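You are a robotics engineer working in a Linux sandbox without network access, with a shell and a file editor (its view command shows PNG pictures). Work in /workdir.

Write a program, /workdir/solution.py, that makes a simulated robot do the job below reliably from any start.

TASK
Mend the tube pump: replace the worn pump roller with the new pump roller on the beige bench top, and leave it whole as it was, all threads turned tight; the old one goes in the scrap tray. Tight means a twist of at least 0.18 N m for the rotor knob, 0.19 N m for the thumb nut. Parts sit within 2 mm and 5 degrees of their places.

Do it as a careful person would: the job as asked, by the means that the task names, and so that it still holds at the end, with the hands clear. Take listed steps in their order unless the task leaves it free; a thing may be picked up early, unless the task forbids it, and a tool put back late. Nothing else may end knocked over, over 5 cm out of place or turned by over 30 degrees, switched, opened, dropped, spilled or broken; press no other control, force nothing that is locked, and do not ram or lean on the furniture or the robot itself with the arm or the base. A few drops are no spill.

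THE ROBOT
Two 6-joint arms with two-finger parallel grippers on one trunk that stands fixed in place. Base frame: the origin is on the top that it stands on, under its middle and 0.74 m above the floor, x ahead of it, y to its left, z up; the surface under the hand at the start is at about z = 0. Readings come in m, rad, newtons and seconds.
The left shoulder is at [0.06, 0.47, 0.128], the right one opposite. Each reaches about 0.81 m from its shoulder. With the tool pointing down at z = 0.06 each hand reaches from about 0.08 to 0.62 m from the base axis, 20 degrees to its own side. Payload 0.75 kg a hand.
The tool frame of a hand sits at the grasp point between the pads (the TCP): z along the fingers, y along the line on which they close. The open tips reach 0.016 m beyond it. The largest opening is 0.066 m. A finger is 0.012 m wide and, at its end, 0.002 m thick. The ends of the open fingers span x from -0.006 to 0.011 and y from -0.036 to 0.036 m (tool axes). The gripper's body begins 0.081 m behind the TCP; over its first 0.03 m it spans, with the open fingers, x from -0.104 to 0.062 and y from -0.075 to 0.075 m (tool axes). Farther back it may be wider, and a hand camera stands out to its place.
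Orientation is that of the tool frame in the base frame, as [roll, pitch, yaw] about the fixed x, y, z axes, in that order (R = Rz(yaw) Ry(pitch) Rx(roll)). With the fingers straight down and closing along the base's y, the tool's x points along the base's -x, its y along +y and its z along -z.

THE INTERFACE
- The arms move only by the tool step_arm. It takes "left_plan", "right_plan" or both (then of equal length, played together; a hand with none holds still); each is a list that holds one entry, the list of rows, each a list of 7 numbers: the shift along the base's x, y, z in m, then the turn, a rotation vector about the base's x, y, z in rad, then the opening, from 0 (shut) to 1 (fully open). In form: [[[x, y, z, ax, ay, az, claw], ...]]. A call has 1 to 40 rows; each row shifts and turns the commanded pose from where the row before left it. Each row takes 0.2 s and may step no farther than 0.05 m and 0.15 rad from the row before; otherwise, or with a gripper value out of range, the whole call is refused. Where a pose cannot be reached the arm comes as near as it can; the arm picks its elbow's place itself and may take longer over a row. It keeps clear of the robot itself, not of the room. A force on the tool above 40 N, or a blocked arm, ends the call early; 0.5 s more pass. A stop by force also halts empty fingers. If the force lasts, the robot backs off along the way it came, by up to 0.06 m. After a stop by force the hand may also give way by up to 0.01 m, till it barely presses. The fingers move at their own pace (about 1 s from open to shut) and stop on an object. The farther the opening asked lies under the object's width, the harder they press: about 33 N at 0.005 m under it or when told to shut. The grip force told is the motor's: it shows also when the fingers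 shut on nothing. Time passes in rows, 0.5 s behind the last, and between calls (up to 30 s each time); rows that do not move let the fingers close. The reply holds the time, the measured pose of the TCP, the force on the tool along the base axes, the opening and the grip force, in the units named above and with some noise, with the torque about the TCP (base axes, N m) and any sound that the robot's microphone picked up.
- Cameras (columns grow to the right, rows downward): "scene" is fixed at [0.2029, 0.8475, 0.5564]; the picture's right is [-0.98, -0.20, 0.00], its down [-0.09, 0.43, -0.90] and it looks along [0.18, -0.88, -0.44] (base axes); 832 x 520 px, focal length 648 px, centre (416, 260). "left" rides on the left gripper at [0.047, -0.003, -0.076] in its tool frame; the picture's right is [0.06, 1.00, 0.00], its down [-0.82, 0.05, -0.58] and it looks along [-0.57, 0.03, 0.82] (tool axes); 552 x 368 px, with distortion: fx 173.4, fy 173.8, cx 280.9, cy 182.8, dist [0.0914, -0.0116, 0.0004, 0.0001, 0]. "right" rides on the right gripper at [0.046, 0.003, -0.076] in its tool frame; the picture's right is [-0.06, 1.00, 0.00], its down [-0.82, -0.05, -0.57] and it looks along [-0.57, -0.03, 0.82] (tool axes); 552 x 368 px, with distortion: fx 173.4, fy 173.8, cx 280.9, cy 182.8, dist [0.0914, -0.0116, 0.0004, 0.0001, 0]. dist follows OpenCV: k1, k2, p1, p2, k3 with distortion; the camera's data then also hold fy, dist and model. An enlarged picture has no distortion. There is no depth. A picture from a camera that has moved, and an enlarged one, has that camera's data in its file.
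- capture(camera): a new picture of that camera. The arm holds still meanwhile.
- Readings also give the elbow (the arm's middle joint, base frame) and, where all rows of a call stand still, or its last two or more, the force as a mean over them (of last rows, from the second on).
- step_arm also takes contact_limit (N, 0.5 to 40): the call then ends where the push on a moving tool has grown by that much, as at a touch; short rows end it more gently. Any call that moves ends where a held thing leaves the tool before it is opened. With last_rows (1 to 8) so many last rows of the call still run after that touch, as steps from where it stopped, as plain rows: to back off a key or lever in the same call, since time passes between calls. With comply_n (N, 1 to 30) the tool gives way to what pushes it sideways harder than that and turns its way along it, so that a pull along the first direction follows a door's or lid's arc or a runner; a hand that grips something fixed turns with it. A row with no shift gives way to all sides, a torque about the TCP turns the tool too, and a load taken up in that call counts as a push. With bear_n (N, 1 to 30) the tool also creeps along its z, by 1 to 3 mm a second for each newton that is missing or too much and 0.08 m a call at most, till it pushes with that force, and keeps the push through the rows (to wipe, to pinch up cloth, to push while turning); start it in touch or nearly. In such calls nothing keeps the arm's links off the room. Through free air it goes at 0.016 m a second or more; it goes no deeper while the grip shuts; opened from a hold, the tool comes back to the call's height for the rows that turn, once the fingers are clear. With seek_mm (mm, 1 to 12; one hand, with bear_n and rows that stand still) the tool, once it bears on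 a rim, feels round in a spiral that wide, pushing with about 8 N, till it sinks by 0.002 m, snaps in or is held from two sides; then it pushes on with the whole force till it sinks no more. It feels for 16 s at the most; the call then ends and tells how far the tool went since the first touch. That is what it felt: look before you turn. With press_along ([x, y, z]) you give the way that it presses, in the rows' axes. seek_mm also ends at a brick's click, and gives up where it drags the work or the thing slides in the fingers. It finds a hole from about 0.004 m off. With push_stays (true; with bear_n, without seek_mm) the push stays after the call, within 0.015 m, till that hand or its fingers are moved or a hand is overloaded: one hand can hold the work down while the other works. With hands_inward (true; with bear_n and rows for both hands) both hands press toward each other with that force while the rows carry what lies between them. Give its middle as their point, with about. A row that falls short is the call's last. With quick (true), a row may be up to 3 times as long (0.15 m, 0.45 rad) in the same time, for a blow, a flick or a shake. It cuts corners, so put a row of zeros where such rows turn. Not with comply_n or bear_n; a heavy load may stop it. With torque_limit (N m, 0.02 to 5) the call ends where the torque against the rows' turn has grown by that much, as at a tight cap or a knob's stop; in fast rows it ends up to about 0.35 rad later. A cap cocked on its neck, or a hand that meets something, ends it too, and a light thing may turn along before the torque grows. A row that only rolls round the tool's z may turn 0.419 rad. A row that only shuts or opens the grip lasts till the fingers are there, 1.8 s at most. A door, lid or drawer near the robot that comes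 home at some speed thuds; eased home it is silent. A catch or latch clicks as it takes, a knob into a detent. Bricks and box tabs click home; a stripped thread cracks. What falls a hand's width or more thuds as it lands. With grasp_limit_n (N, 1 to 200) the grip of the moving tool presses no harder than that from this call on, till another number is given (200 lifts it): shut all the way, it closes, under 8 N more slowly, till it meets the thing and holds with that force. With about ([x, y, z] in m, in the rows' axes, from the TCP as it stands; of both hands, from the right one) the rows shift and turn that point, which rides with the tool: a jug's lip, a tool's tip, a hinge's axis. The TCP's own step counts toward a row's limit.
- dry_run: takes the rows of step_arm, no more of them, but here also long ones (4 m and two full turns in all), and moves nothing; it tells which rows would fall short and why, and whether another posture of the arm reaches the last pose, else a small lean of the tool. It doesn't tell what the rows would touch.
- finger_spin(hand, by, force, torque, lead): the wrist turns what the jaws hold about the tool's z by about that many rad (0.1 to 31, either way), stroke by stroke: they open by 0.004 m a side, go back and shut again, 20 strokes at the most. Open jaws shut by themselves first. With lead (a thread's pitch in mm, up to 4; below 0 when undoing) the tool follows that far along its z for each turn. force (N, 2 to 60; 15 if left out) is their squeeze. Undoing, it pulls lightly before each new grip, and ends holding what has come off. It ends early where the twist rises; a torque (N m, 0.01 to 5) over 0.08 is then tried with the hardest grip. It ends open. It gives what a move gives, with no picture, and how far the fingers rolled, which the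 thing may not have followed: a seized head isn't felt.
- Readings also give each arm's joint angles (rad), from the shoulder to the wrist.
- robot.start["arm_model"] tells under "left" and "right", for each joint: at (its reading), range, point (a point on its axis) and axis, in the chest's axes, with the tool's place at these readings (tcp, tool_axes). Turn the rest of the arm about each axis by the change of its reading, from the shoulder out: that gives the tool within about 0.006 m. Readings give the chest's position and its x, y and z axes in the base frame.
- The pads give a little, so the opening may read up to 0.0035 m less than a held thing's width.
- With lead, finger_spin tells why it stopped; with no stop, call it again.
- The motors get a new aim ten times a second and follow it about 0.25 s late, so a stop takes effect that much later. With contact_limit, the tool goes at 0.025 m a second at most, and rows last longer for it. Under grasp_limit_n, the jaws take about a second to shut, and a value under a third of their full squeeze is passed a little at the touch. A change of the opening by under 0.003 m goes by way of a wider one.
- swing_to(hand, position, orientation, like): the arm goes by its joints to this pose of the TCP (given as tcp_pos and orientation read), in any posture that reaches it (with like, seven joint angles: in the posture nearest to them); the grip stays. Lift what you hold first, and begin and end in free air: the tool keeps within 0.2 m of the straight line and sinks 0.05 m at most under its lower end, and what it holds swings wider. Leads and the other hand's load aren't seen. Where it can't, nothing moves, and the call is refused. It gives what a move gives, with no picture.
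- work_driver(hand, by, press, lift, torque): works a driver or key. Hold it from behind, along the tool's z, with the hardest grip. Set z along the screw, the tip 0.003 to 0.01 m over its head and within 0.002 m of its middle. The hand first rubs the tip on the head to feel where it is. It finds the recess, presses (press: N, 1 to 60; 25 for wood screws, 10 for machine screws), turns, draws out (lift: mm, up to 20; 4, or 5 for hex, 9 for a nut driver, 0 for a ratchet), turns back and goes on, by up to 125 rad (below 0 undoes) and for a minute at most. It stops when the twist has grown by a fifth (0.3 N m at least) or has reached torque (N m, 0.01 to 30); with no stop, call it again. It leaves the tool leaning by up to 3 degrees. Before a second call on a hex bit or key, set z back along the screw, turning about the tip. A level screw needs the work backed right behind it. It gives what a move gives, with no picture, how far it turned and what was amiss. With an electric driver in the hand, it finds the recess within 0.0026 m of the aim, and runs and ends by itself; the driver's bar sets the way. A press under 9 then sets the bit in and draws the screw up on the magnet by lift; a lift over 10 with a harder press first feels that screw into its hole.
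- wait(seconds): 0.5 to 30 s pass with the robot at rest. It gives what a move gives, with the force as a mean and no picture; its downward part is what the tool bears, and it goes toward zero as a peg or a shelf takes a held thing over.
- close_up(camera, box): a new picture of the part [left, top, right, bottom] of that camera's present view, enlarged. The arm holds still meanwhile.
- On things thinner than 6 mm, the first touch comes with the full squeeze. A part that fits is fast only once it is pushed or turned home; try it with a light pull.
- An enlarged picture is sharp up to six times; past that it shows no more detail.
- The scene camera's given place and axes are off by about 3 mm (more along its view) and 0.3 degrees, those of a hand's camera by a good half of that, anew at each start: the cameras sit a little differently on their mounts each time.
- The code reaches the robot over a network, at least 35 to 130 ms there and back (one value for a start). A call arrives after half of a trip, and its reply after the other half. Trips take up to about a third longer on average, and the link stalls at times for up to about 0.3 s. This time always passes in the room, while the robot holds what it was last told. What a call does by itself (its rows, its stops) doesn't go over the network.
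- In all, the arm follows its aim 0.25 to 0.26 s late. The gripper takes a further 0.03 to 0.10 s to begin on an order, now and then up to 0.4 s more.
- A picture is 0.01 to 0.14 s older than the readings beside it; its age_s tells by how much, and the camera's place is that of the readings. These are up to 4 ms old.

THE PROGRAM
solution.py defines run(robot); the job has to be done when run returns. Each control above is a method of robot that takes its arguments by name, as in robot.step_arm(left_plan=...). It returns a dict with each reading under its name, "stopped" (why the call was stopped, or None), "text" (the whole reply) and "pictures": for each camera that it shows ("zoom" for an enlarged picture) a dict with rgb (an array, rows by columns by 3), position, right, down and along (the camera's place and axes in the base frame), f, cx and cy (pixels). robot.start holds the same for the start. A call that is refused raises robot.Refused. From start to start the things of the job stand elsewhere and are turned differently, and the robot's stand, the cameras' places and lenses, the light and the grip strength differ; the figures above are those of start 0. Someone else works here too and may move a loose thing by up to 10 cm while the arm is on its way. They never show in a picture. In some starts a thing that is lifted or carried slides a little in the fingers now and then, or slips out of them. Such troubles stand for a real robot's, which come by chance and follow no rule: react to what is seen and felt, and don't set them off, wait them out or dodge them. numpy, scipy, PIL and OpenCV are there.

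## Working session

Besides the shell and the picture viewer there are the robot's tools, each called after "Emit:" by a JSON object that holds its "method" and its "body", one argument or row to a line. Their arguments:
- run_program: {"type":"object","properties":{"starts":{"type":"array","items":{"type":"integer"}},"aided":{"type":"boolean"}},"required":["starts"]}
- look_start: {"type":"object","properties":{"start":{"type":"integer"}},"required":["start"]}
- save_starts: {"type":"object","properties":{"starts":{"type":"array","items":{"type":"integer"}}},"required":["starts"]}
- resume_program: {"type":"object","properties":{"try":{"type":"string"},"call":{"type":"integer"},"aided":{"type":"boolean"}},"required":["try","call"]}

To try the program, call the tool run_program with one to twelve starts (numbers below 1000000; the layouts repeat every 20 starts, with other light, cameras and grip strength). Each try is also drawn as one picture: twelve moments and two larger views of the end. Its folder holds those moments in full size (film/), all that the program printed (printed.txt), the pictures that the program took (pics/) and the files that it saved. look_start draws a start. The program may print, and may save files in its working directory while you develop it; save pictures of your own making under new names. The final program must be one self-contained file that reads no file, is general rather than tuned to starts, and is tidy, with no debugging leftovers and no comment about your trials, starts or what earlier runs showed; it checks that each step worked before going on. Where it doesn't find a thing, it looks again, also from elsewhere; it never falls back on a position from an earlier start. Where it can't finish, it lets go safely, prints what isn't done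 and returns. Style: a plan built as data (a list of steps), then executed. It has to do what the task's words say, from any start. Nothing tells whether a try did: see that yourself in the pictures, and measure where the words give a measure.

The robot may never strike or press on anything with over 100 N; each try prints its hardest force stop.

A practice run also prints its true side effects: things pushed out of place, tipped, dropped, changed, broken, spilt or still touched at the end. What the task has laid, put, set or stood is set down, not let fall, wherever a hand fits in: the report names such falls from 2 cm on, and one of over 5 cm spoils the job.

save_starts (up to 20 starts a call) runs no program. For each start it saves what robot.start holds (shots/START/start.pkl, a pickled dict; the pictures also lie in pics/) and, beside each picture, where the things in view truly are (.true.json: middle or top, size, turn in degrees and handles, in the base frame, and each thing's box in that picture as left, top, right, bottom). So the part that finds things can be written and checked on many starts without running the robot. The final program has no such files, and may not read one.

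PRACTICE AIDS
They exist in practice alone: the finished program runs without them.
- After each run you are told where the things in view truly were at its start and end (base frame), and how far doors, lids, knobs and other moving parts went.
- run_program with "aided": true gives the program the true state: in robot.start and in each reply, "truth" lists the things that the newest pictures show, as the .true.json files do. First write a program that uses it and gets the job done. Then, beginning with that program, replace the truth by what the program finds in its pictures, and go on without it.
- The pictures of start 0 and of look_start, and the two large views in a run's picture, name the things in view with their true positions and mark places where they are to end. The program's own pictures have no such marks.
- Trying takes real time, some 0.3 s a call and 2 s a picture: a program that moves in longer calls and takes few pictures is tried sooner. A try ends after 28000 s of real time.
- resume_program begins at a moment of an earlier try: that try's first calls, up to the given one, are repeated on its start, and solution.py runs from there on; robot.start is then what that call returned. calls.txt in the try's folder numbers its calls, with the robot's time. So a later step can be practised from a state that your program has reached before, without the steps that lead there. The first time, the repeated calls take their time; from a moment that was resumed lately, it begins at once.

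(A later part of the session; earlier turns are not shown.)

```bash
cd /workdir && wc -l dev/p[0-9]_*.py
```

```text
   95 dev/p1_geom.py
  236 dev/p2_vision.py
  312 dev/p3_arm.py
   73 dev/p4_bench.py
  149 dev/p5_parts.py
  643 dev/p6_job.py
 1508 total
```

```bash
cd /workdir && cat dev/p1_geom.py dev/p2_vision.py
```

```text
import contextlib
import copy
from dataclasses import dataclass, replace

import cv2
import numpy as np
from scipy.optimize import least_squares
from scipy.spatial.transform import Rotation

inv, norm = np.linalg.inv, np.linalg.norm
UP = np.array([0.0, 0.0, 1.0])


class Trouble(Exception):
    """A step did not work."""


# ---------------------------------------------------------------- geometry

def frame(place=(0, 0, 0), turn=(0, 0, 0)):
    """Pose matrix from a position and a rotation vector."""
    pose = np.eye(4)
    pose[:3, :3] = cv2.Rodrigues(np.array(turn, float))[0]
    pose[:3, 3] = place
    return pose


def upright(x, y, z=0.0, yaw=0.0):
    return frame((x, y, z), (0, 0, yaw))


def shifted(pose, shift):
    return frame(shift) @ pose


def at_height(pose, z):
    return shifted(pose, UP * (z - pose[2, 3]))


def swivelled(pose, yaw):
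    """The pose, turned where it stands about the vertical."""
    return upright(*pose[:3, 3], yaw) @ shifted(pose, -pose[:3, 3])


def apply(pose, points):
    return np.asarray(points, float) @ pose[:3, :3].T + pose[:3, 3]


def between(start, goal):
    """Shift and rotation vector, along the base axes, that lead from one pose to another."""
    turn = Rotation.from_matrix(goal[:3, :3] @ start[:3, :3].T).as_rotvec()
    return goal[:3, 3] - start[:3, 3], turn


def heading(pose):
    return np.arctan2(pose[1, 0], pose[0, 0])


def tilt(pose):
    return np.arccos(np.clip(pose[2, 2], -1, 1))


def wrapped(angle, period=2 * np.pi):
    return (angle + period / 2) % period - period / 2


def pointing_down(place, yaw=0.0, lean=0.0):
    """Tool pose with the camera facing along `yaw`; `lean` tips the wrist to the camera's side."""
    return frame(place, (0, 0, yaw)) @ frame(turn=(0, -lean, 0)) @ np.diag([-1.0, 1, -1, 1])


def facing(tool):
    """The yaw along which a tool's camera faces."""
    return np.arctan2(-tool[0, 1], tool[1, 1])


def block(low, high, rounding=0.0):
    """Corner points of a box with rounded edges."""
    ways = np.array([(i, j, 3 - i - j) for i in range(4) for j in range(4 - i)], float)
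    ways /= norm(ways, axis=1, keepdims=True)
    middle, half = np.add(low, high) / 2, np.subtract(high, low) / 2
    signs = [(x, y, z) for x in (-1, 1) for y in (-1, 1) for z in (-1, 1)]
    return np.vstack([middle + np.array(s) * (half - rounding + rounding * ways) for s in signs])


def ring(radius, z, x=0.0, y=0.0, count=48):
    angle = np.arange(count) * 2 * np.pi / count
    return np.c_[x + radius * np.cos(angle), y + radius * np.sin(angle), np.full(count, z)]


def drum(radius, foot, top, bevel=0.0, x=0.0, y=0.0):
    """Corner points of an upright cylinder with bevelled rims."""
    rims = ((radius - bevel, foot), (radius, foot + bevel), (radius, top - bevel), (radius - bevel, top))
    return np.vstack([ring(r, z, x, y) for r, z in rims])


# ---------------------------------------------------------------- fitting outlines to pictures

BENCH_COLOUR = np.array([190.0, 178.0, 148.0])
FINGER_TIP = np.array([(0.01325, 0.0235, -0.02), (0.00835, 0.0016, 0.016), (0.00835, -0.0001, 0.016),
                       (-0.00167, -0.0001, 0.016), (-0.01115, 0.0025, -0.01)])
FINGER_BACK = np.array([(-0.024, 0.006, -0.045), (-0.024, 0.045, -0.045), (0.015, 0.045, -0.035)])


def tealness(rgb):
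    return (rgb[..., 1] + rgb[..., 2] - 2 * rgb[..., 0]) / (rgb.sum(-1) + 30)


def redness(rgb):
    return (rgb[..., 0] - rgb[..., 1]) / (rgb.sum(-1) + 30)


def blueness(rgb):
    return rgb[..., 2] / (rgb.sum(-1) + 1)


def off_beige(rgb):
    """How far a colour's hue lies from the bench's."""
    return norm(rgb / (rgb.sum(-1, keepdims=True) + 1) - BENCH_COLOUR / BENCH_COLOUR.sum(), axis=-1)


def is_beige(rgb):
    return (off_beige(rgb) < 0.022) & (rgb.sum(-1) > 0.45 * BENCH_COLOUR.sum())


def is_red(rgb):
    return (redness(rgb) > 0.17) & (rgb[..., 1] < 1.25 * rgb[..., 2])


def is_black(rgb):
    return (rgb.max(-1) < np.where(blueness(rgb) > 0.29, 105, 60)) & (abs(tealness(rgb)) < 0.15)


def is_orange(rgb):
    return (redness(rgb) > 0.13) & (rgb[..., 1] > 1.25 * rgb[..., 2]) & (rgb[..., 0] > 120)


def is_brown(rgb):
    return (redness(rgb) > 0.055) & (rgb[..., 1] > 1.15 * rgb[..., 2]) & (rgb[..., 0] < 160)


def is_tinted(rgb):
    return (tealness(rgb) > -0.068) & (tealness(rgb) < 0.2) & (rgb.max(-1) > 80) & (rgb.max(-1) < 215)


def is_white(rgb):
    return (blueness(rgb) > 0.308) & (abs(tealness(rgb)) < 0.06) & (rgb.min(-1) > 130)


def sample(image, pixels):
    grid = np.asarray(pixels, np.float32).reshape(len(pixels), -1, 2)
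    found = cv2.remap(image, grid, None, cv2.INTER_LINEAR, borderMode=cv2.BORDER_REPLICATE)
    return found.reshape(pixels.shape[:-1] + image.shape[2:])


class View:
    """An undistorted picture with the pose of its camera."""

    def __init__(self, picture, camera, gains):
        self.rgb = (picture["rgb"] * gains).astype(np.float32)
        self.height, self.width = self.rgb.shape[:2]
        self.focal = picture["f"]
        self.centre = np.array([picture["cx"], picture["cy"]]) - 0.5
        self.camera = camera
        self.hidden = np.zeros((self.height, self.width), np.uint8)

    def project(self, points):
        local = apply(inv(self.camera), points)
        return local[..., :2] / np.maximum(local[..., 2:], 0.005) * self.focal + self.centre

    def on_level(self, pixels, z):
        """Where the rays through these pixels meet the level z."""
        flat = (np.asarray(pixels, float) - self.centre) / self.focal
        rays = np.concatenate([flat, np.ones_like(flat[..., :1])], -1) @ self.camera[:3, :3].T
        return self.camera[:3, 3] + rays * (z - self.camera[2, 3]) / np.minimum(rays[..., 2:], -1e-3)

    def shows(self, pixels, margin=3):
        u, v = pixels[..., 0], pixels[..., 1]
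        inside = (u > margin) & (u < self.width - 1 - margin) & (v > margin) & (v < self.height - 1 - margin)
        rows, columns = np.clip(v, 0, self.height - 1).astype(int), np.clip(u, 0, self.width - 1).astype(int)
        return inside & (self.hidden[rows, columns] == 0)

    def cover(self, points, grow=0):
        """Mask of the pixels that a convex body takes up."""
        mask = np.zeros_like(self.hidden)
        hull = cv2.convexHull(np.clip(self.project(points), -5000, 5000).round().astype(np.int32))
        cv2.fillConvexPoly(mask, hull, 1)
        if grow:
            cv2.polylines(mask, [hull], True, int(grow > 0), 2 * abs(grow))
        return mask

    def hide(self, points, grow=4):
        self.hidden |= self.cover(points, grow)

    def outline(self, points, spacing=4.0):
        """Points along the silhouette of a convex body, with their outward normals in the picture."""
        pixels = self.project(points)
        first = cv2.convexHull(pixels.astype(np.float32), returnPoints=False)[:, 0]
        second = np.roll(first, -1)
        sides = pixels[second] - pixels[first]
        lengths = norm(sides, axis=1) + 1e-9
        marks = np.r_[0, np.cumsum(lengths)]
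        along = np.arange(0, min(marks[-1], 20000) - 1e-6, spacing)
        side = np.searchsorted(marks, along, side="right") - 1
        share = ((along - marks[side]) / lengths[side])[:, None]
        normals = np.c_[sides[side, 1], -sides[side, 0]] / lengths[side, None]
        return points[first[side]] * (1 - share) + points[second[side]] * share, normals


# Edge rules: from the colours just inside and just outside of an edge, how well it suits a body.

def teal_on_white(inner, outer):
    suits = (tealness(inner) > 0.12) & (tealness(outer) < tealness(inner) - 0.05)
    return (outer[..., 0] - inner[..., 0]) * suits


def white_on_teal(inner, outer):
    return teal_on_white(outer, inner)


def dark(inner, outer):
    return (outer.max(-1) - inner.max(-1)) * (inner.max(-1) < 125)


def orange(inner, outer):
    return 400 * (redness(inner) - redness(outer)) * (redness(inner) > 0.09)


def tinted(inner, outer):
    return 900 * (np.minimum(tealness(inner), 0) - np.minimum(tealness(outer), 0))


def white(inner, outer):
    return 0.5 * (inner[..., 2] - outer[..., 2]) + 0.4 * tinted(inner, outer)


def find_edges(view, pixels, normals, rule, reach):
    """Offset along each normal to the best edge within reach, and that edge's strength."""
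    steps = np.arange(-reach - 4, reach + 4.1, 0.5)
    line = pixels[:, None] + normals[:, None] * steps[None, :, None]
    across = normals[:, None, ::-1] * (-1, 1)
    colours = sum(sample(view.rgb, line + k * across) for k in (-1, 0, 1)) / 3
    wide = rule(colours[:, :-8], colours[:, 8:])
    steps = steps[4:-4]
    sharp = norm(colours[:, 6:-2] - colours[:, 2:-6], axis=-1)
    score = np.sqrt(np.maximum(wide, 0) * sharp) * (1 - 0.4 * (steps / (reach + 2)) ** 2)
    best, row = np.argmax(score[:, 4:-4], axis=1) + 4, np.arange(len(pixels))
    near = best[:, None] + np.arange(-2, 3)
    peak = near[row, np.argmax(sharp[row[:, None], near], axis=1)]
    before, at, after = (sharp[row, peak + k] for k in (-2, 0, 2))
    fine = np.clip(0.5 * (before - after) / np.minimum(before - 2 * at + after, -1e-6), -0.6, 0.6)
    return steps[peak] + fine, wide[row, best]


def silhouette(rule, *bodies, holes=()):
    """Edge source for a thing made of convex bodies.

    An upright hole (radius, top, x, y) shows only clear of the bench, where the one rim is seen through the other.
    """
    def source(view, pose):
        placed = [apply(pose, points) for points in bodies]
        for points in placed:
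            rim, normals = view.outline(points)
            pixels = view.project(rim)
            keep = view.shows(pixels)
            for other in placed:
                if other is not points:
                    keep &= sample(view.cover(other, 2), pixels) == 0
            yield rim[keep], normals[keep], rule
        for radius, top, x, y in holes if pose[2, 3] > 0.01 else ():
            rims = [apply(pose, ring(radius, z, x, y)) for z in (0, top)]
            for near, far in (rims, rims[::-1]):
                rim, normals = view.outline(near, 3)
                pixels = view.project(rim)
                keep = view.shows(pixels) & (sample(view.cover(far), pixels) > 0)
                yield rim[keep], -normals[keep], rule
    return source


def finger_edges(gap):
    """Edge source for the two fingertips, in the tool's frame."""
    def source(view, pose):
        for side in (-1, 1):
            corners = apply(pose, (FINGER_TIP + (0, gap / 2, 0)) * (1, side, 1))
            pixels = view.project(corners)
            for first, low, high in ((0, 0.5, 0.9), (2, 0.15, 0.85), (3, 0.1, 0.6)):
                way = pixels[first + 1] - pixels[first]
                normal = side * np.array([-way[1], way[0]]) / norm(way)
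                share = np.linspace(low, high, 16)[:, None]
                yield corners[first] + share * (corners[first + 1] - corners[first]), np.tile(normal, (16, 1)), dark
    return source


class Fit:
    """A body's pose, refined until its edges lie on those in the pictures.

    `freedom` holds how far the pose may be off along and about its own axes. `share` is the part
    of the visible outline that was found in place, `count` the number of those edge points.
    """

    def __init__(self, views, source, pose, freedom, reaches=(8, 5, 3, 2), strength=14):
        freedom = np.maximum(freedom, 1e-7)
        self.pose, self.share, self.count = pose, 0.0, 0
        change = np.zeros(6)
        for reach in reaches:
            slopes, offsets, total = [np.zeros((0, 6))], [np.zeros(0)], 0
            for view in views:
                for points, normals, rule in source(view, self.pose):
                    if len(points):
                        offset, found = find_edges(view, view.project(points), normals, rule, reach)
                        slopes.append(self._slopes(view, points, normals)[found > strength])
                        offsets.append(offset[found > strength])
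                        total += len(points)
            slopes, offsets, step = np.vstack(slopes), np.concatenate(offsets), np.zeros(6)
            for width in np.linspace(reach, 0.3 + reach / 8, 6):
                weights = 1 / (1 + ((offsets - slopes @ step) / width) ** 2) ** 2
                stiffness = slopes.T @ (slopes * weights[:, None]) + np.diag(freedom ** -2.0)
                step = np.linalg.solve(stiffness, slopes.T @ (weights * offsets) - change / freedom ** 2)
            change += step
            self.pose = self.pose @ frame(step[:3], step[3:])
            self.count = int(np.sum(abs(offsets - slopes @ step) < 1.2))
            self.share = self.count / max(total, 1)

    def _slopes(self, view, points, normals):
        """How far each edge point moves along its normal as the pose changes."""
        local = apply(inv(view.camera), points)
        flat = local[:, :2] / local[:, 2:]
        pull = np.c_[normals, -np.sum(normals * flat, axis=1)] * view.focal / local[:, 2:]
        pull = pull @ view.camera[:3, :3].T @ self.pose[:3, :3]
        return np.c_[pull, np.cross(apply(inv(self.pose), points), pull)]
```

```bash
cd /workdir && cat dev/p3_arm.py dev/p4_bench.py
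```

```text
# ---------------------------------------------------------------- the arms

JOINTS = [0, 1, 3, 4, 5, 6]
WIDEST = 0.066
WRIST = 0.2
REACH = 0.598
FULL_STROKE = 2.85    # how far the last joint is rolled, either way


def camera_of(picture):
    pose = frame(picture["position"])
    pose[:3, :3] = Rotation.from_matrix(np.array([picture[k] for k in ("right", "down", "along")]).T).as_matrix()
    return pose


class Arm:
    """One arm with its camera. Poses are true ones: the readings, corrected by what the camera saw."""

    def __init__(self, robot, readings, side):
        self.robot, self.readings, self.side = robot, readings, side
        model, chest = robot.start["arm_model"][side], np.array(robot.start["chest position"])
        self.rest, self.limits = np.array(model["at"])[JOINTS], np.array(model["range"])[JOINTS]
        self.axes = np.array(model["axis"])[JOINTS]
        self.axes /= norm(self.axes, axis=1, keepdims=True)
        self.pivots = np.array(model["point"])[JOINTS] + chest
        self.rest_pose = frame(np.array(model["tcp"]) + chest)
        self.rest_pose[:3, :3] = Rotation.from_matrix(np.array(model["tool_axes"]).T).as_matrix()
        self.shoulder = self.pivots[1]
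        self.lens = {k: v for k, v in robot.start["pictures"][side].items() if k != "rgb"}
        self.size = robot.start["pictures"][side]["rgb"].shape[1::-1]
        self.given_mount = inv(self.read_pose) @ camera_of(self.lens)
        self.mount = self.given_mount
        self.offsets = np.zeros(6)
        self.gains = np.ones(3)
        self.claw = 1.0
        self.roll_axis, self.anchored = -UP, False
        self.dead_ends = []
        self.winding = np.sign(self.axes[5] @ self.rest_pose[:3, 2])
        self.sign = np.sign(self.shoulder[1])
        self.home = pointing_down((0.15, self.sign * 0.35, 0.32))

    # -- readings and kinematics

    def reading(self, name):
        return np.array(self.readings[f"{self.side}_{name}"])

    @property
    def joints(self):
        return self.reading("joint angles")[JOINTS]

    @property
    def wound(self):
        """The angle of the last joint, counted the way that drives a thread in."""
        return self.winding * self.joints[5]

    @property
    def gap(self):
        return float(self.reading("finger_gap"))

    @property
    def force(self):
        return self.reading("ft_force")

    @property
    def twist(self):
        """The torque with which the hand drives a thread in."""
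        return -float(self.reading("torque") @ self.read_pose[:3, 2])

    @property
    def read_pose(self):
        pose = frame(self.reading("tcp_pos"))
        pose[:3, :3] = Rotation.from_euler("xyz", self.reading("orientation")).as_matrix()
        return pose

    @property
    def pose(self):
        return self.correction(self.joints, self.offsets) @ self.read_pose

    def correction(self, joints, offsets):
        return self.forward(joints + offsets)[0] @ inv(self.forward(joints)[0])

    def forward(self, joints):
        """Tool pose and Jacobian at these joint angles."""
        carried, axes, pivots = np.eye(4), [], []
        for axis, pivot, angle in zip(self.axes, self.pivots, joints - self.rest):
            axes.append(carried[:3, :3] @ axis)
            pivots.append(apply(carried, pivot))
            turn = frame(turn=axis * angle)
            turn[:3, 3] = pivot - turn[:3, :3] @ pivot
            carried = carried @ turn
        pose = carried @ self.rest_pose
        return pose, np.c_[np.cross(axes, pose[:3, 3] - np.array(pivots)), axes].T

    def solve(self, pose):
        """Joint readings at which the tool truly has this pose, or None. The last joint's limits are not heeded."""
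        joints = self.rest.copy()
        for _ in range(40 if self.stretch(pose) < REACH + 0.004 else 0):
            now, jacobian = self.forward(joints)
            error = np.concatenate(between(now, pose))
            if norm(error) < 2e-5:
                joints = wrapped(joints - self.offsets)
                inside = (joints > self.limits[:, 0] + 0.08) & (joints < self.limits[:, 1] - 0.08)
                return joints if inside[:5].all() else None
            step = jacobian.T @ np.linalg.solve(jacobian @ jacobian.T + 1e-5 * np.eye(6), error)
            joints += step / max(1, abs(step).max() / 0.5)
        return None

    def stretch(self, pose):
        return norm(apply(pose, (0, 0, -WRIST)) - self.shoulder)

    def within_reach(self, pose, point=(0, 0, 0)):
        """The pose, leant about `point` of the tool toward the shoulder as far as the arm needs to reach it."""
        pivot, leant = frame(apply(pose, point)), pose
        for _ in range(150):
            if self.stretch(leant) < REACH and self.solve(leant) is not None:
                return leant
            hinge = np.cross(self.shoulder - leant[:3, 3], leant[:3, 2])
            leant = pivot @ frame(turn=0.005 * hinge / norm(hinge)) @ inv(pivot) @ leant
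        raise Trouble(f"the {self.side} arm cannot reach {pose[:3, 3].round(3)}")

    # -- moving

    def call(self, control, **arguments):
        reply = getattr(self.robot, control)(**arguments)
        self.readings.update({k: v for k, v in reply.items() if k.startswith(("left_", "right_"))})
        return reply

    def rows(self, shift, turn=(0, 0, 0), pace=0.045):
        count = int(max(1, np.ceil(norm(shift) / pace), np.ceil(norm(turn) / 0.145)))
        return [[*(np.r_[shift, turn] / count).tolist(), self.claw]] * count

    def play(self, rows, **options):
        """Run rows and keep track of the commanded roll axis. False if they were cut short."""
        for first in range(0, len(rows), 40):
            reply = self.call("step_arm", **{f"{self.side}_plan": [rows[first:first + 40]]}, **options)
            for row in rows[first:first + 40]:
                self.roll_axis = frame(turn=row[3:6])[:3, :3] @ self.roll_axis
            if reply["stopped"]:
                self.roll_axis = self.read_pose[:3, 2]
            if reply["stopped"] or "out of reach" in reply["text"]:
                self.anchored = False
                if reply["stopped"] and "torque" not in reply["stopped"]:
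                    raise Trouble(f"the {self.side} arm stopped: {reply['stopped']}")
                return False
        return True

    def anchor(self):
        """In free air, command the pose that is read, so that the commanded roll axis is known exactly."""
        if not self.anchored:
            sag = 0.03 * (norm(self.pose[:2, 3] - self.shoulder[:2]) - 0.2)
            pose = shifted(self.read_pose, UP * sag)
            with contextlib.suppress(self.robot.Refused):
                self.call("swing_to", hand=self.side, position=pose[:3, 3].tolist(),
                          orientation=self.reading("orientation").tolist(), like=self.reading("joint angles").tolist())
                self.roll_axis, self.anchored = pose[:3, 2], True

    def roll(self, angle, pace=0.41, rise=0.0, **options):
        """Turn the last joint alone; a positive angle drives a thread in."""
        count = int(max(1, np.ceil(abs(angle) / pace)))
        return self.play([[0, 0, rise / count, *(self.roll_axis * angle / count).tolist(), self.claw]] * count, **options)

    def roll_to(self, wound, **options):
        return self.roll(wound - self.wound, **options)

    def nudge(self, shift, turn=(0, 0, 0), pace=0.02, **options):
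        return self.play(self.rows(shift, turn, pace), **options)

    def travel(self, *goals, pace=0.03):
        """Along straight lines through these poses, rolling the way that the wrist allows."""
        route = [self.joints]
        for goal in goals:
            start, end = route[-1], self.solve(self.within_reach(goal))
            if abs(wrapped(end[5] - start[5])) < 0.45:
                end[5] = start[5] + wrapped(end[5] - start[5])
            end[5] = np.clip(end[5], -FULL_STROKE - 0.05, FULL_STROKE + 0.05)
            origin = self.forward(start + self.offsets)[0]
            shift, turn = between(origin, goal)
            count = int(max(norm(shift) / pace, norm(turn) / 0.135, abs(end - start)[5] / 0.2)) + 1
            for share in np.arange(1, count + 1) / count:
                guess = start + share * (end - start)
                pose = self.forward(guess + self.offsets)[0]
                pose[:3, 3] = origin[:3, 3] + share * shift
                route.append(self.solve(self.within_reach(pose)))
        poses = [self.forward(joints)[0] for joints in route]
        return self.play([row for pair in zip(poses, poses[1:]) for row in self.rows(*between(*pair))])

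    def rise(self, height):
        """Go straight up by this much, making up for what the joints swallow."""
        level = self.pose[2, 3] + height
        for _ in range(3):
            if self.pose[2, 3] < level - 0.003:
                self.travel(at_height(self.pose, level), pace=0.01)

    def rock(self):
        """Sway the tool a little along and about each axis, to ease a jam."""
        ways = np.diag([0.003, 0.003, 0, 0.025, 0.025, 0.06])[[0, 1, 3, 4, 5]]
        self.play([[*(sign * way).tolist(), self.claw] for way in ways for sign in (1, 0, -1, -1, 0, 1)])

    def correction_step(self, pose, point):
        """Shift and turn that bring `point` of the tool to where it is at this pose.

        The last millimetres sideways are made by tipping the wrist, whose steps are finer than the arm's.
        """
        now, pose = self.pose, self.within_reach(pose, point)
        miss, turn = apply(pose, point) - apply(now, point), between(now, pose)[1]
        lever = apply(now, point) - apply(now, (0, 0, -WRIST))
        tip = np.cross(lever, miss * (1, 1, 0)) / (lever @ lever) * (norm(miss[:2]) > 0.00025)
        if norm((turn - tip)[:2]) > 0.022 or now[2, 2] > -0.9:
            return between(now, pose)
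        return UP * (miss - np.cross(tip, lever))[2] + np.cross(tip, now[:3, 2] * WRIST), tip + UP * turn[2]

    def settle(self, pose, point=(0, 0, 0), slack=0.0006, slack_z=0.003, slack_yaw=0.05, tries=7):
        """Correct the command until `point` of the tool is where it is at this pose, unless something is in the way.

        The arm rises and sinks in jerks, so its height is corrected only in part, and only where it has to be.
        """
        pose, owed = self.within_reach(pose, point), np.zeros(3)
        for attempt in range(tries + 1):
            now = self.pose
            miss, turn = apply(pose, point) - apply(now, point), between(now, pose)[1]
            level = abs(miss[2]) < slack_z
            if level and norm(miss[:2]) < slack and norm(turn[:2]) < 0.028 and abs(turn[2]) < slack_yaw:
                return True
            if norm(owed) > 0.006 and norm(self.force) > 10:
                self.nudge(-owed)
                break
            if attempt < tries:
                shift, turn = self.correction_step(shifted(pose, -UP * miss[2] * (1 if level else 0.3)), point)
                self.nudge(shift, turn)
                owed += shift - between(now, self.pose)[0]
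        if norm(miss) > 0.012:
            self.dead_ends.append(pose)
            raise Trouble(f"the {self.side} hand is held up")
        return norm(miss[:2]) < 2 * slack and abs(miss[2]) < 2 * slack_z

    def set_gap(self, gap, **options):
        self.claw = float(np.clip(gap / WIDEST, 0, 1))
        return self.nudge((0, 0, 0), **options)

    # -- looking

    def raw_pixels(self, points):
        local = apply(inv(self.pose @ self.mount), points)
        flat = np.clip(local[:, :2] / np.maximum(local[:, 2:], 0.01), -1.6, 1.6)
        square = np.sum(flat ** 2, axis=1, keepdims=True)
        k1, k2 = self.lens.get("dist", (0, 0))[:2]
        return flat * (1 + k1 * square + k2 * square ** 2) * self.lens["f"] + (self.lens["cx"], self.lens["cy"])

    def shoot(self, points=None, margin=12):
        """A picture enlarged to just hold these points, or of the whole view, with the readings that go with it."""
        size = np.array(self.size)
        low, high = np.zeros(2), size
        if points is not None:
            pixels = np.clip(self.raw_pixels(points), 0, size)
            span = size * np.clip(np.max((np.ptp(pixels, axis=0) + 2 * margin) / size), 1 / 5, 1)
            low = np.clip((pixels.min(0) + pixels.max(0) - span) / 2, 0, size - span)
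            high = low + span
        reply = self.call("close_up", camera=self.side, box=[int(round(v)) for v in (*low, *high)])
        return reply["pictures"]["zoom"], self.joints, self.gap

    def develop(self, shot):
        """The view that a shot gives with the present calibration."""
        picture, joints, gap = shot
        read_pose = camera_of(picture) @ inv(self.given_mount)
        tool = self.correction(joints, self.offsets) @ read_pose
        view = View(picture, tool @ self.mount, self.gains)
        view.tool, view.read_pose, view.joints = tool, read_pose, joints
        for side in (-1, 1):
            view.hide(apply(tool, (np.vstack([FINGER_TIP, FINGER_BACK]) + (0, gap / 2, 0)) * (1, side, 1)))
        return view

    def look(self, points=None, margin=12):
        return self.develop(self.shoot(points, margin))

    def calibrate_colours(self, shots):
        """The colour balance, from the beige of the bench."""
        pixels = np.vstack([picture["rgb"][:150:3, ::3].reshape(-1, 3) for picture, _, _ in shots]).astype(float)
        pixels = pixels[pixels.sum(1) > 200]
        for width in (0.035, 0.02):
            self.gains = BENCH_COLOUR / np.median(pixels[off_beige(pixels * self.gains) < width], axis=0)

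    def calibrate_mount(self):
        """The camera's place on the hand, from the fingertips in its picture."""
        view = self.look(apply(self.pose, [(0.016, -0.045, 0.016), (-0.012, 0.045, 0)]))
        fit = Fit([view], finger_edges(self.gap), view.tool, [0.004] * 3 + [0] * 3, (30, 20, 10, 5, 3), 40)
        if fit.share > 0.6:
            self.mount = inv(fit.pose) @ view.camera
        return fit.share > 0.6


def calibrate_joints(sightings):
    """Set the arms' joint offsets from sightings (arm, view, fit) of the pump, and return its pose."""
    arms, pump = list({arm: None for arm, _, _ in sightings}), sightings[0][2].pose
    usual = np.radians([1, 1, 1, 3, 3, 3])

    def misfit(values):
        errors = [values[3:] / np.tile(usual, len(arms))]
        for arm, view, fit in sightings:
            offsets = values[3:].reshape(-1, 6)[arms.index(arm)]
            camera = arm.correction(view.joints, offsets) @ view.read_pose @ arm.mount
            shift, turn = between(camera, upright(values[0], values[1], 0, values[2]) @ inv(fit.pose) @ view.camera)
            errors += [shift / 0.001, turn / 0.004]
        return np.concatenate(errors)

    values = least_squares(misfit, np.r_[pump[:2, 3], heading(pump), np.zeros(6 * len(arms))], loss="soft_l1").x
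    if abs(values[3:]).max() > 0.2:
        raise Trouble("the sightings of the pump do not agree")
    for arm, offsets in zip(arms, values[3:].reshape(-1, 6)):
        arm.offsets = offsets
    return upright(values[0], values[1], 0, values[2])


# ---------------------------------------------------------------- the pump, the tray and the bench

CELL = 0.004
CELLS = np.stack(np.meshgrid(np.arange(-0.12, 0.66, CELL), np.arange(-0.52, 0.52, CELL), indexing="ij"), -1)
PLATE = block((-0.064, -0.05, 0.066), (0.064, 0.046, 0.072), 0.002)
CLAMPS = [block((x - 0.0075, -0.048, 0.071), (x + 0.0075, -0.038, 0.089), 0.001) for x in (-0.0315, 0.0315)]
PUMP_PRISMS = [(0, 0, (0.07, 0.065), 0, 0.072), (0, 0, (0, 0), 0.036, 0.085), (0, 0, (0, 0), 0.004, 0.119),
               *[(side * 0.05, 0, (0, 0), 0.006, 0.119) for side in (-1, 1)],
               *[(side * 0.016, 0.009, (0, 0), 0.009, 0.1) for side in (-1, 1)]]
PUMP_HULL = np.vstack([block((-0.07, -0.065, 0), (0.07, 0.065, 0.072)), block((-0.063, -0.04, 0.1), (0.063, 0.04, 0.112)),
                       block((-0.063, -0.013, 0.1), (0.063, 0.013, 0.156))])
TRAY_HALF, TRAY_FLOOR, TRAY_RIM = np.array([0.055, 0.04]), 0.004, 0.028


def from_above(view, z):
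    """The picture's colours on the bench grid at the level z, and which cells it shows."""
    pixels = view.project(np.dstack([CELLS, np.full(CELLS.shape[:2], z)]))
    return sample(view.rgb, pixels), view.shows(pixels)


def outside(points, pose, half):
    """Signed distance of points from an upright rectangle, seen from above."""
    beyond = abs((points[..., :2] - pose[:2, 3]) @ pose[:2, :2]) - half
    return norm(np.maximum(beyond, 0), axis=-1) + np.minimum(beyond.max(-1), 0)


def match_rectangle(evidence, half):
    """The upright pose at which a rectangle has most evidence just inside and least just outside."""
    around = np.stack(np.meshgrid(*[np.arange(-24, 25) * CELL] * 2, indexing="ij"), -1)
    best = (-np.inf, None)
    for yaw in np.radians(np.arange(0, 180, 5)):
        distance = outside(around, upright(0, 0, 0, yaw), half)
        inner, outer = (distance < -0.001) & (distance > -0.014), (distance > 0.002) & (distance < 0.012)
        score = cv2.filter2D(evidence, -1, inner / inner.sum() - outer / outer.sum(), borderType=cv2.BORDER_CONSTANT)
        if score.max() > best[0]:
            best = (score.max(), upright(*CELLS.reshape(-1, 2)[score.argmax()], 0, yaw))
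    return best


def pump_edges(view, pose):
    """Edge source for the pump's teal plate and its two white clamps."""
    yield from silhouette(teal_on_white, PLATE)(view, pose)
    for clamp in CLAMPS:
        yield from silhouette(white_on_teal, clamp)(view, pose)


def fit_pump(view, guess):
    return Fit([view], pump_edges, guess, [0.003] * 3 + [0.006] * 3, (12, 8, 4, 2), 22)


def find_pump(view):
    """How well the view shows the pump's teal plate, and a fit of the pump each way round."""
    colours, seen = from_above(view, 0.072)
    blue = (colours[..., 2] - colours[..., 1]) / (colours.sum(-1) + 30) > 0.07
    teal = np.clip(tealness(colours) / 0.08 - 1.0, 0, 1) * ~blue
    match, middle = match_rectangle((teal - 0.5) * seen, (0.064, 0.048))
    fits = [Fit([view], pump_edges, middle @ upright(0, 0, 0, yaw) @ frame((0, 0.002, 0)),
                [0.01] * 3 + [0.05] * 3, (12, 10, 6, 4, 3, 2), 22) for yaw in (0, np.pi)]
    return match, fits


def find_tray(view):
    """How well the view shows the red tray, and its pose."""
    colours, seen = from_above(view, TRAY_RIM - 0.004)
    red = np.clip(redness(colours) / 0.1 - 1.2, 0, 1)
    return match_rectangle((red - 0.5) * seen, TRAY_HALF)


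def bare_bench(view):
    """The cells of the bench grid that the view shows to be empty."""
    colours, seen = from_above(view, 0.0)
    return seen & is_beige(colours)
```

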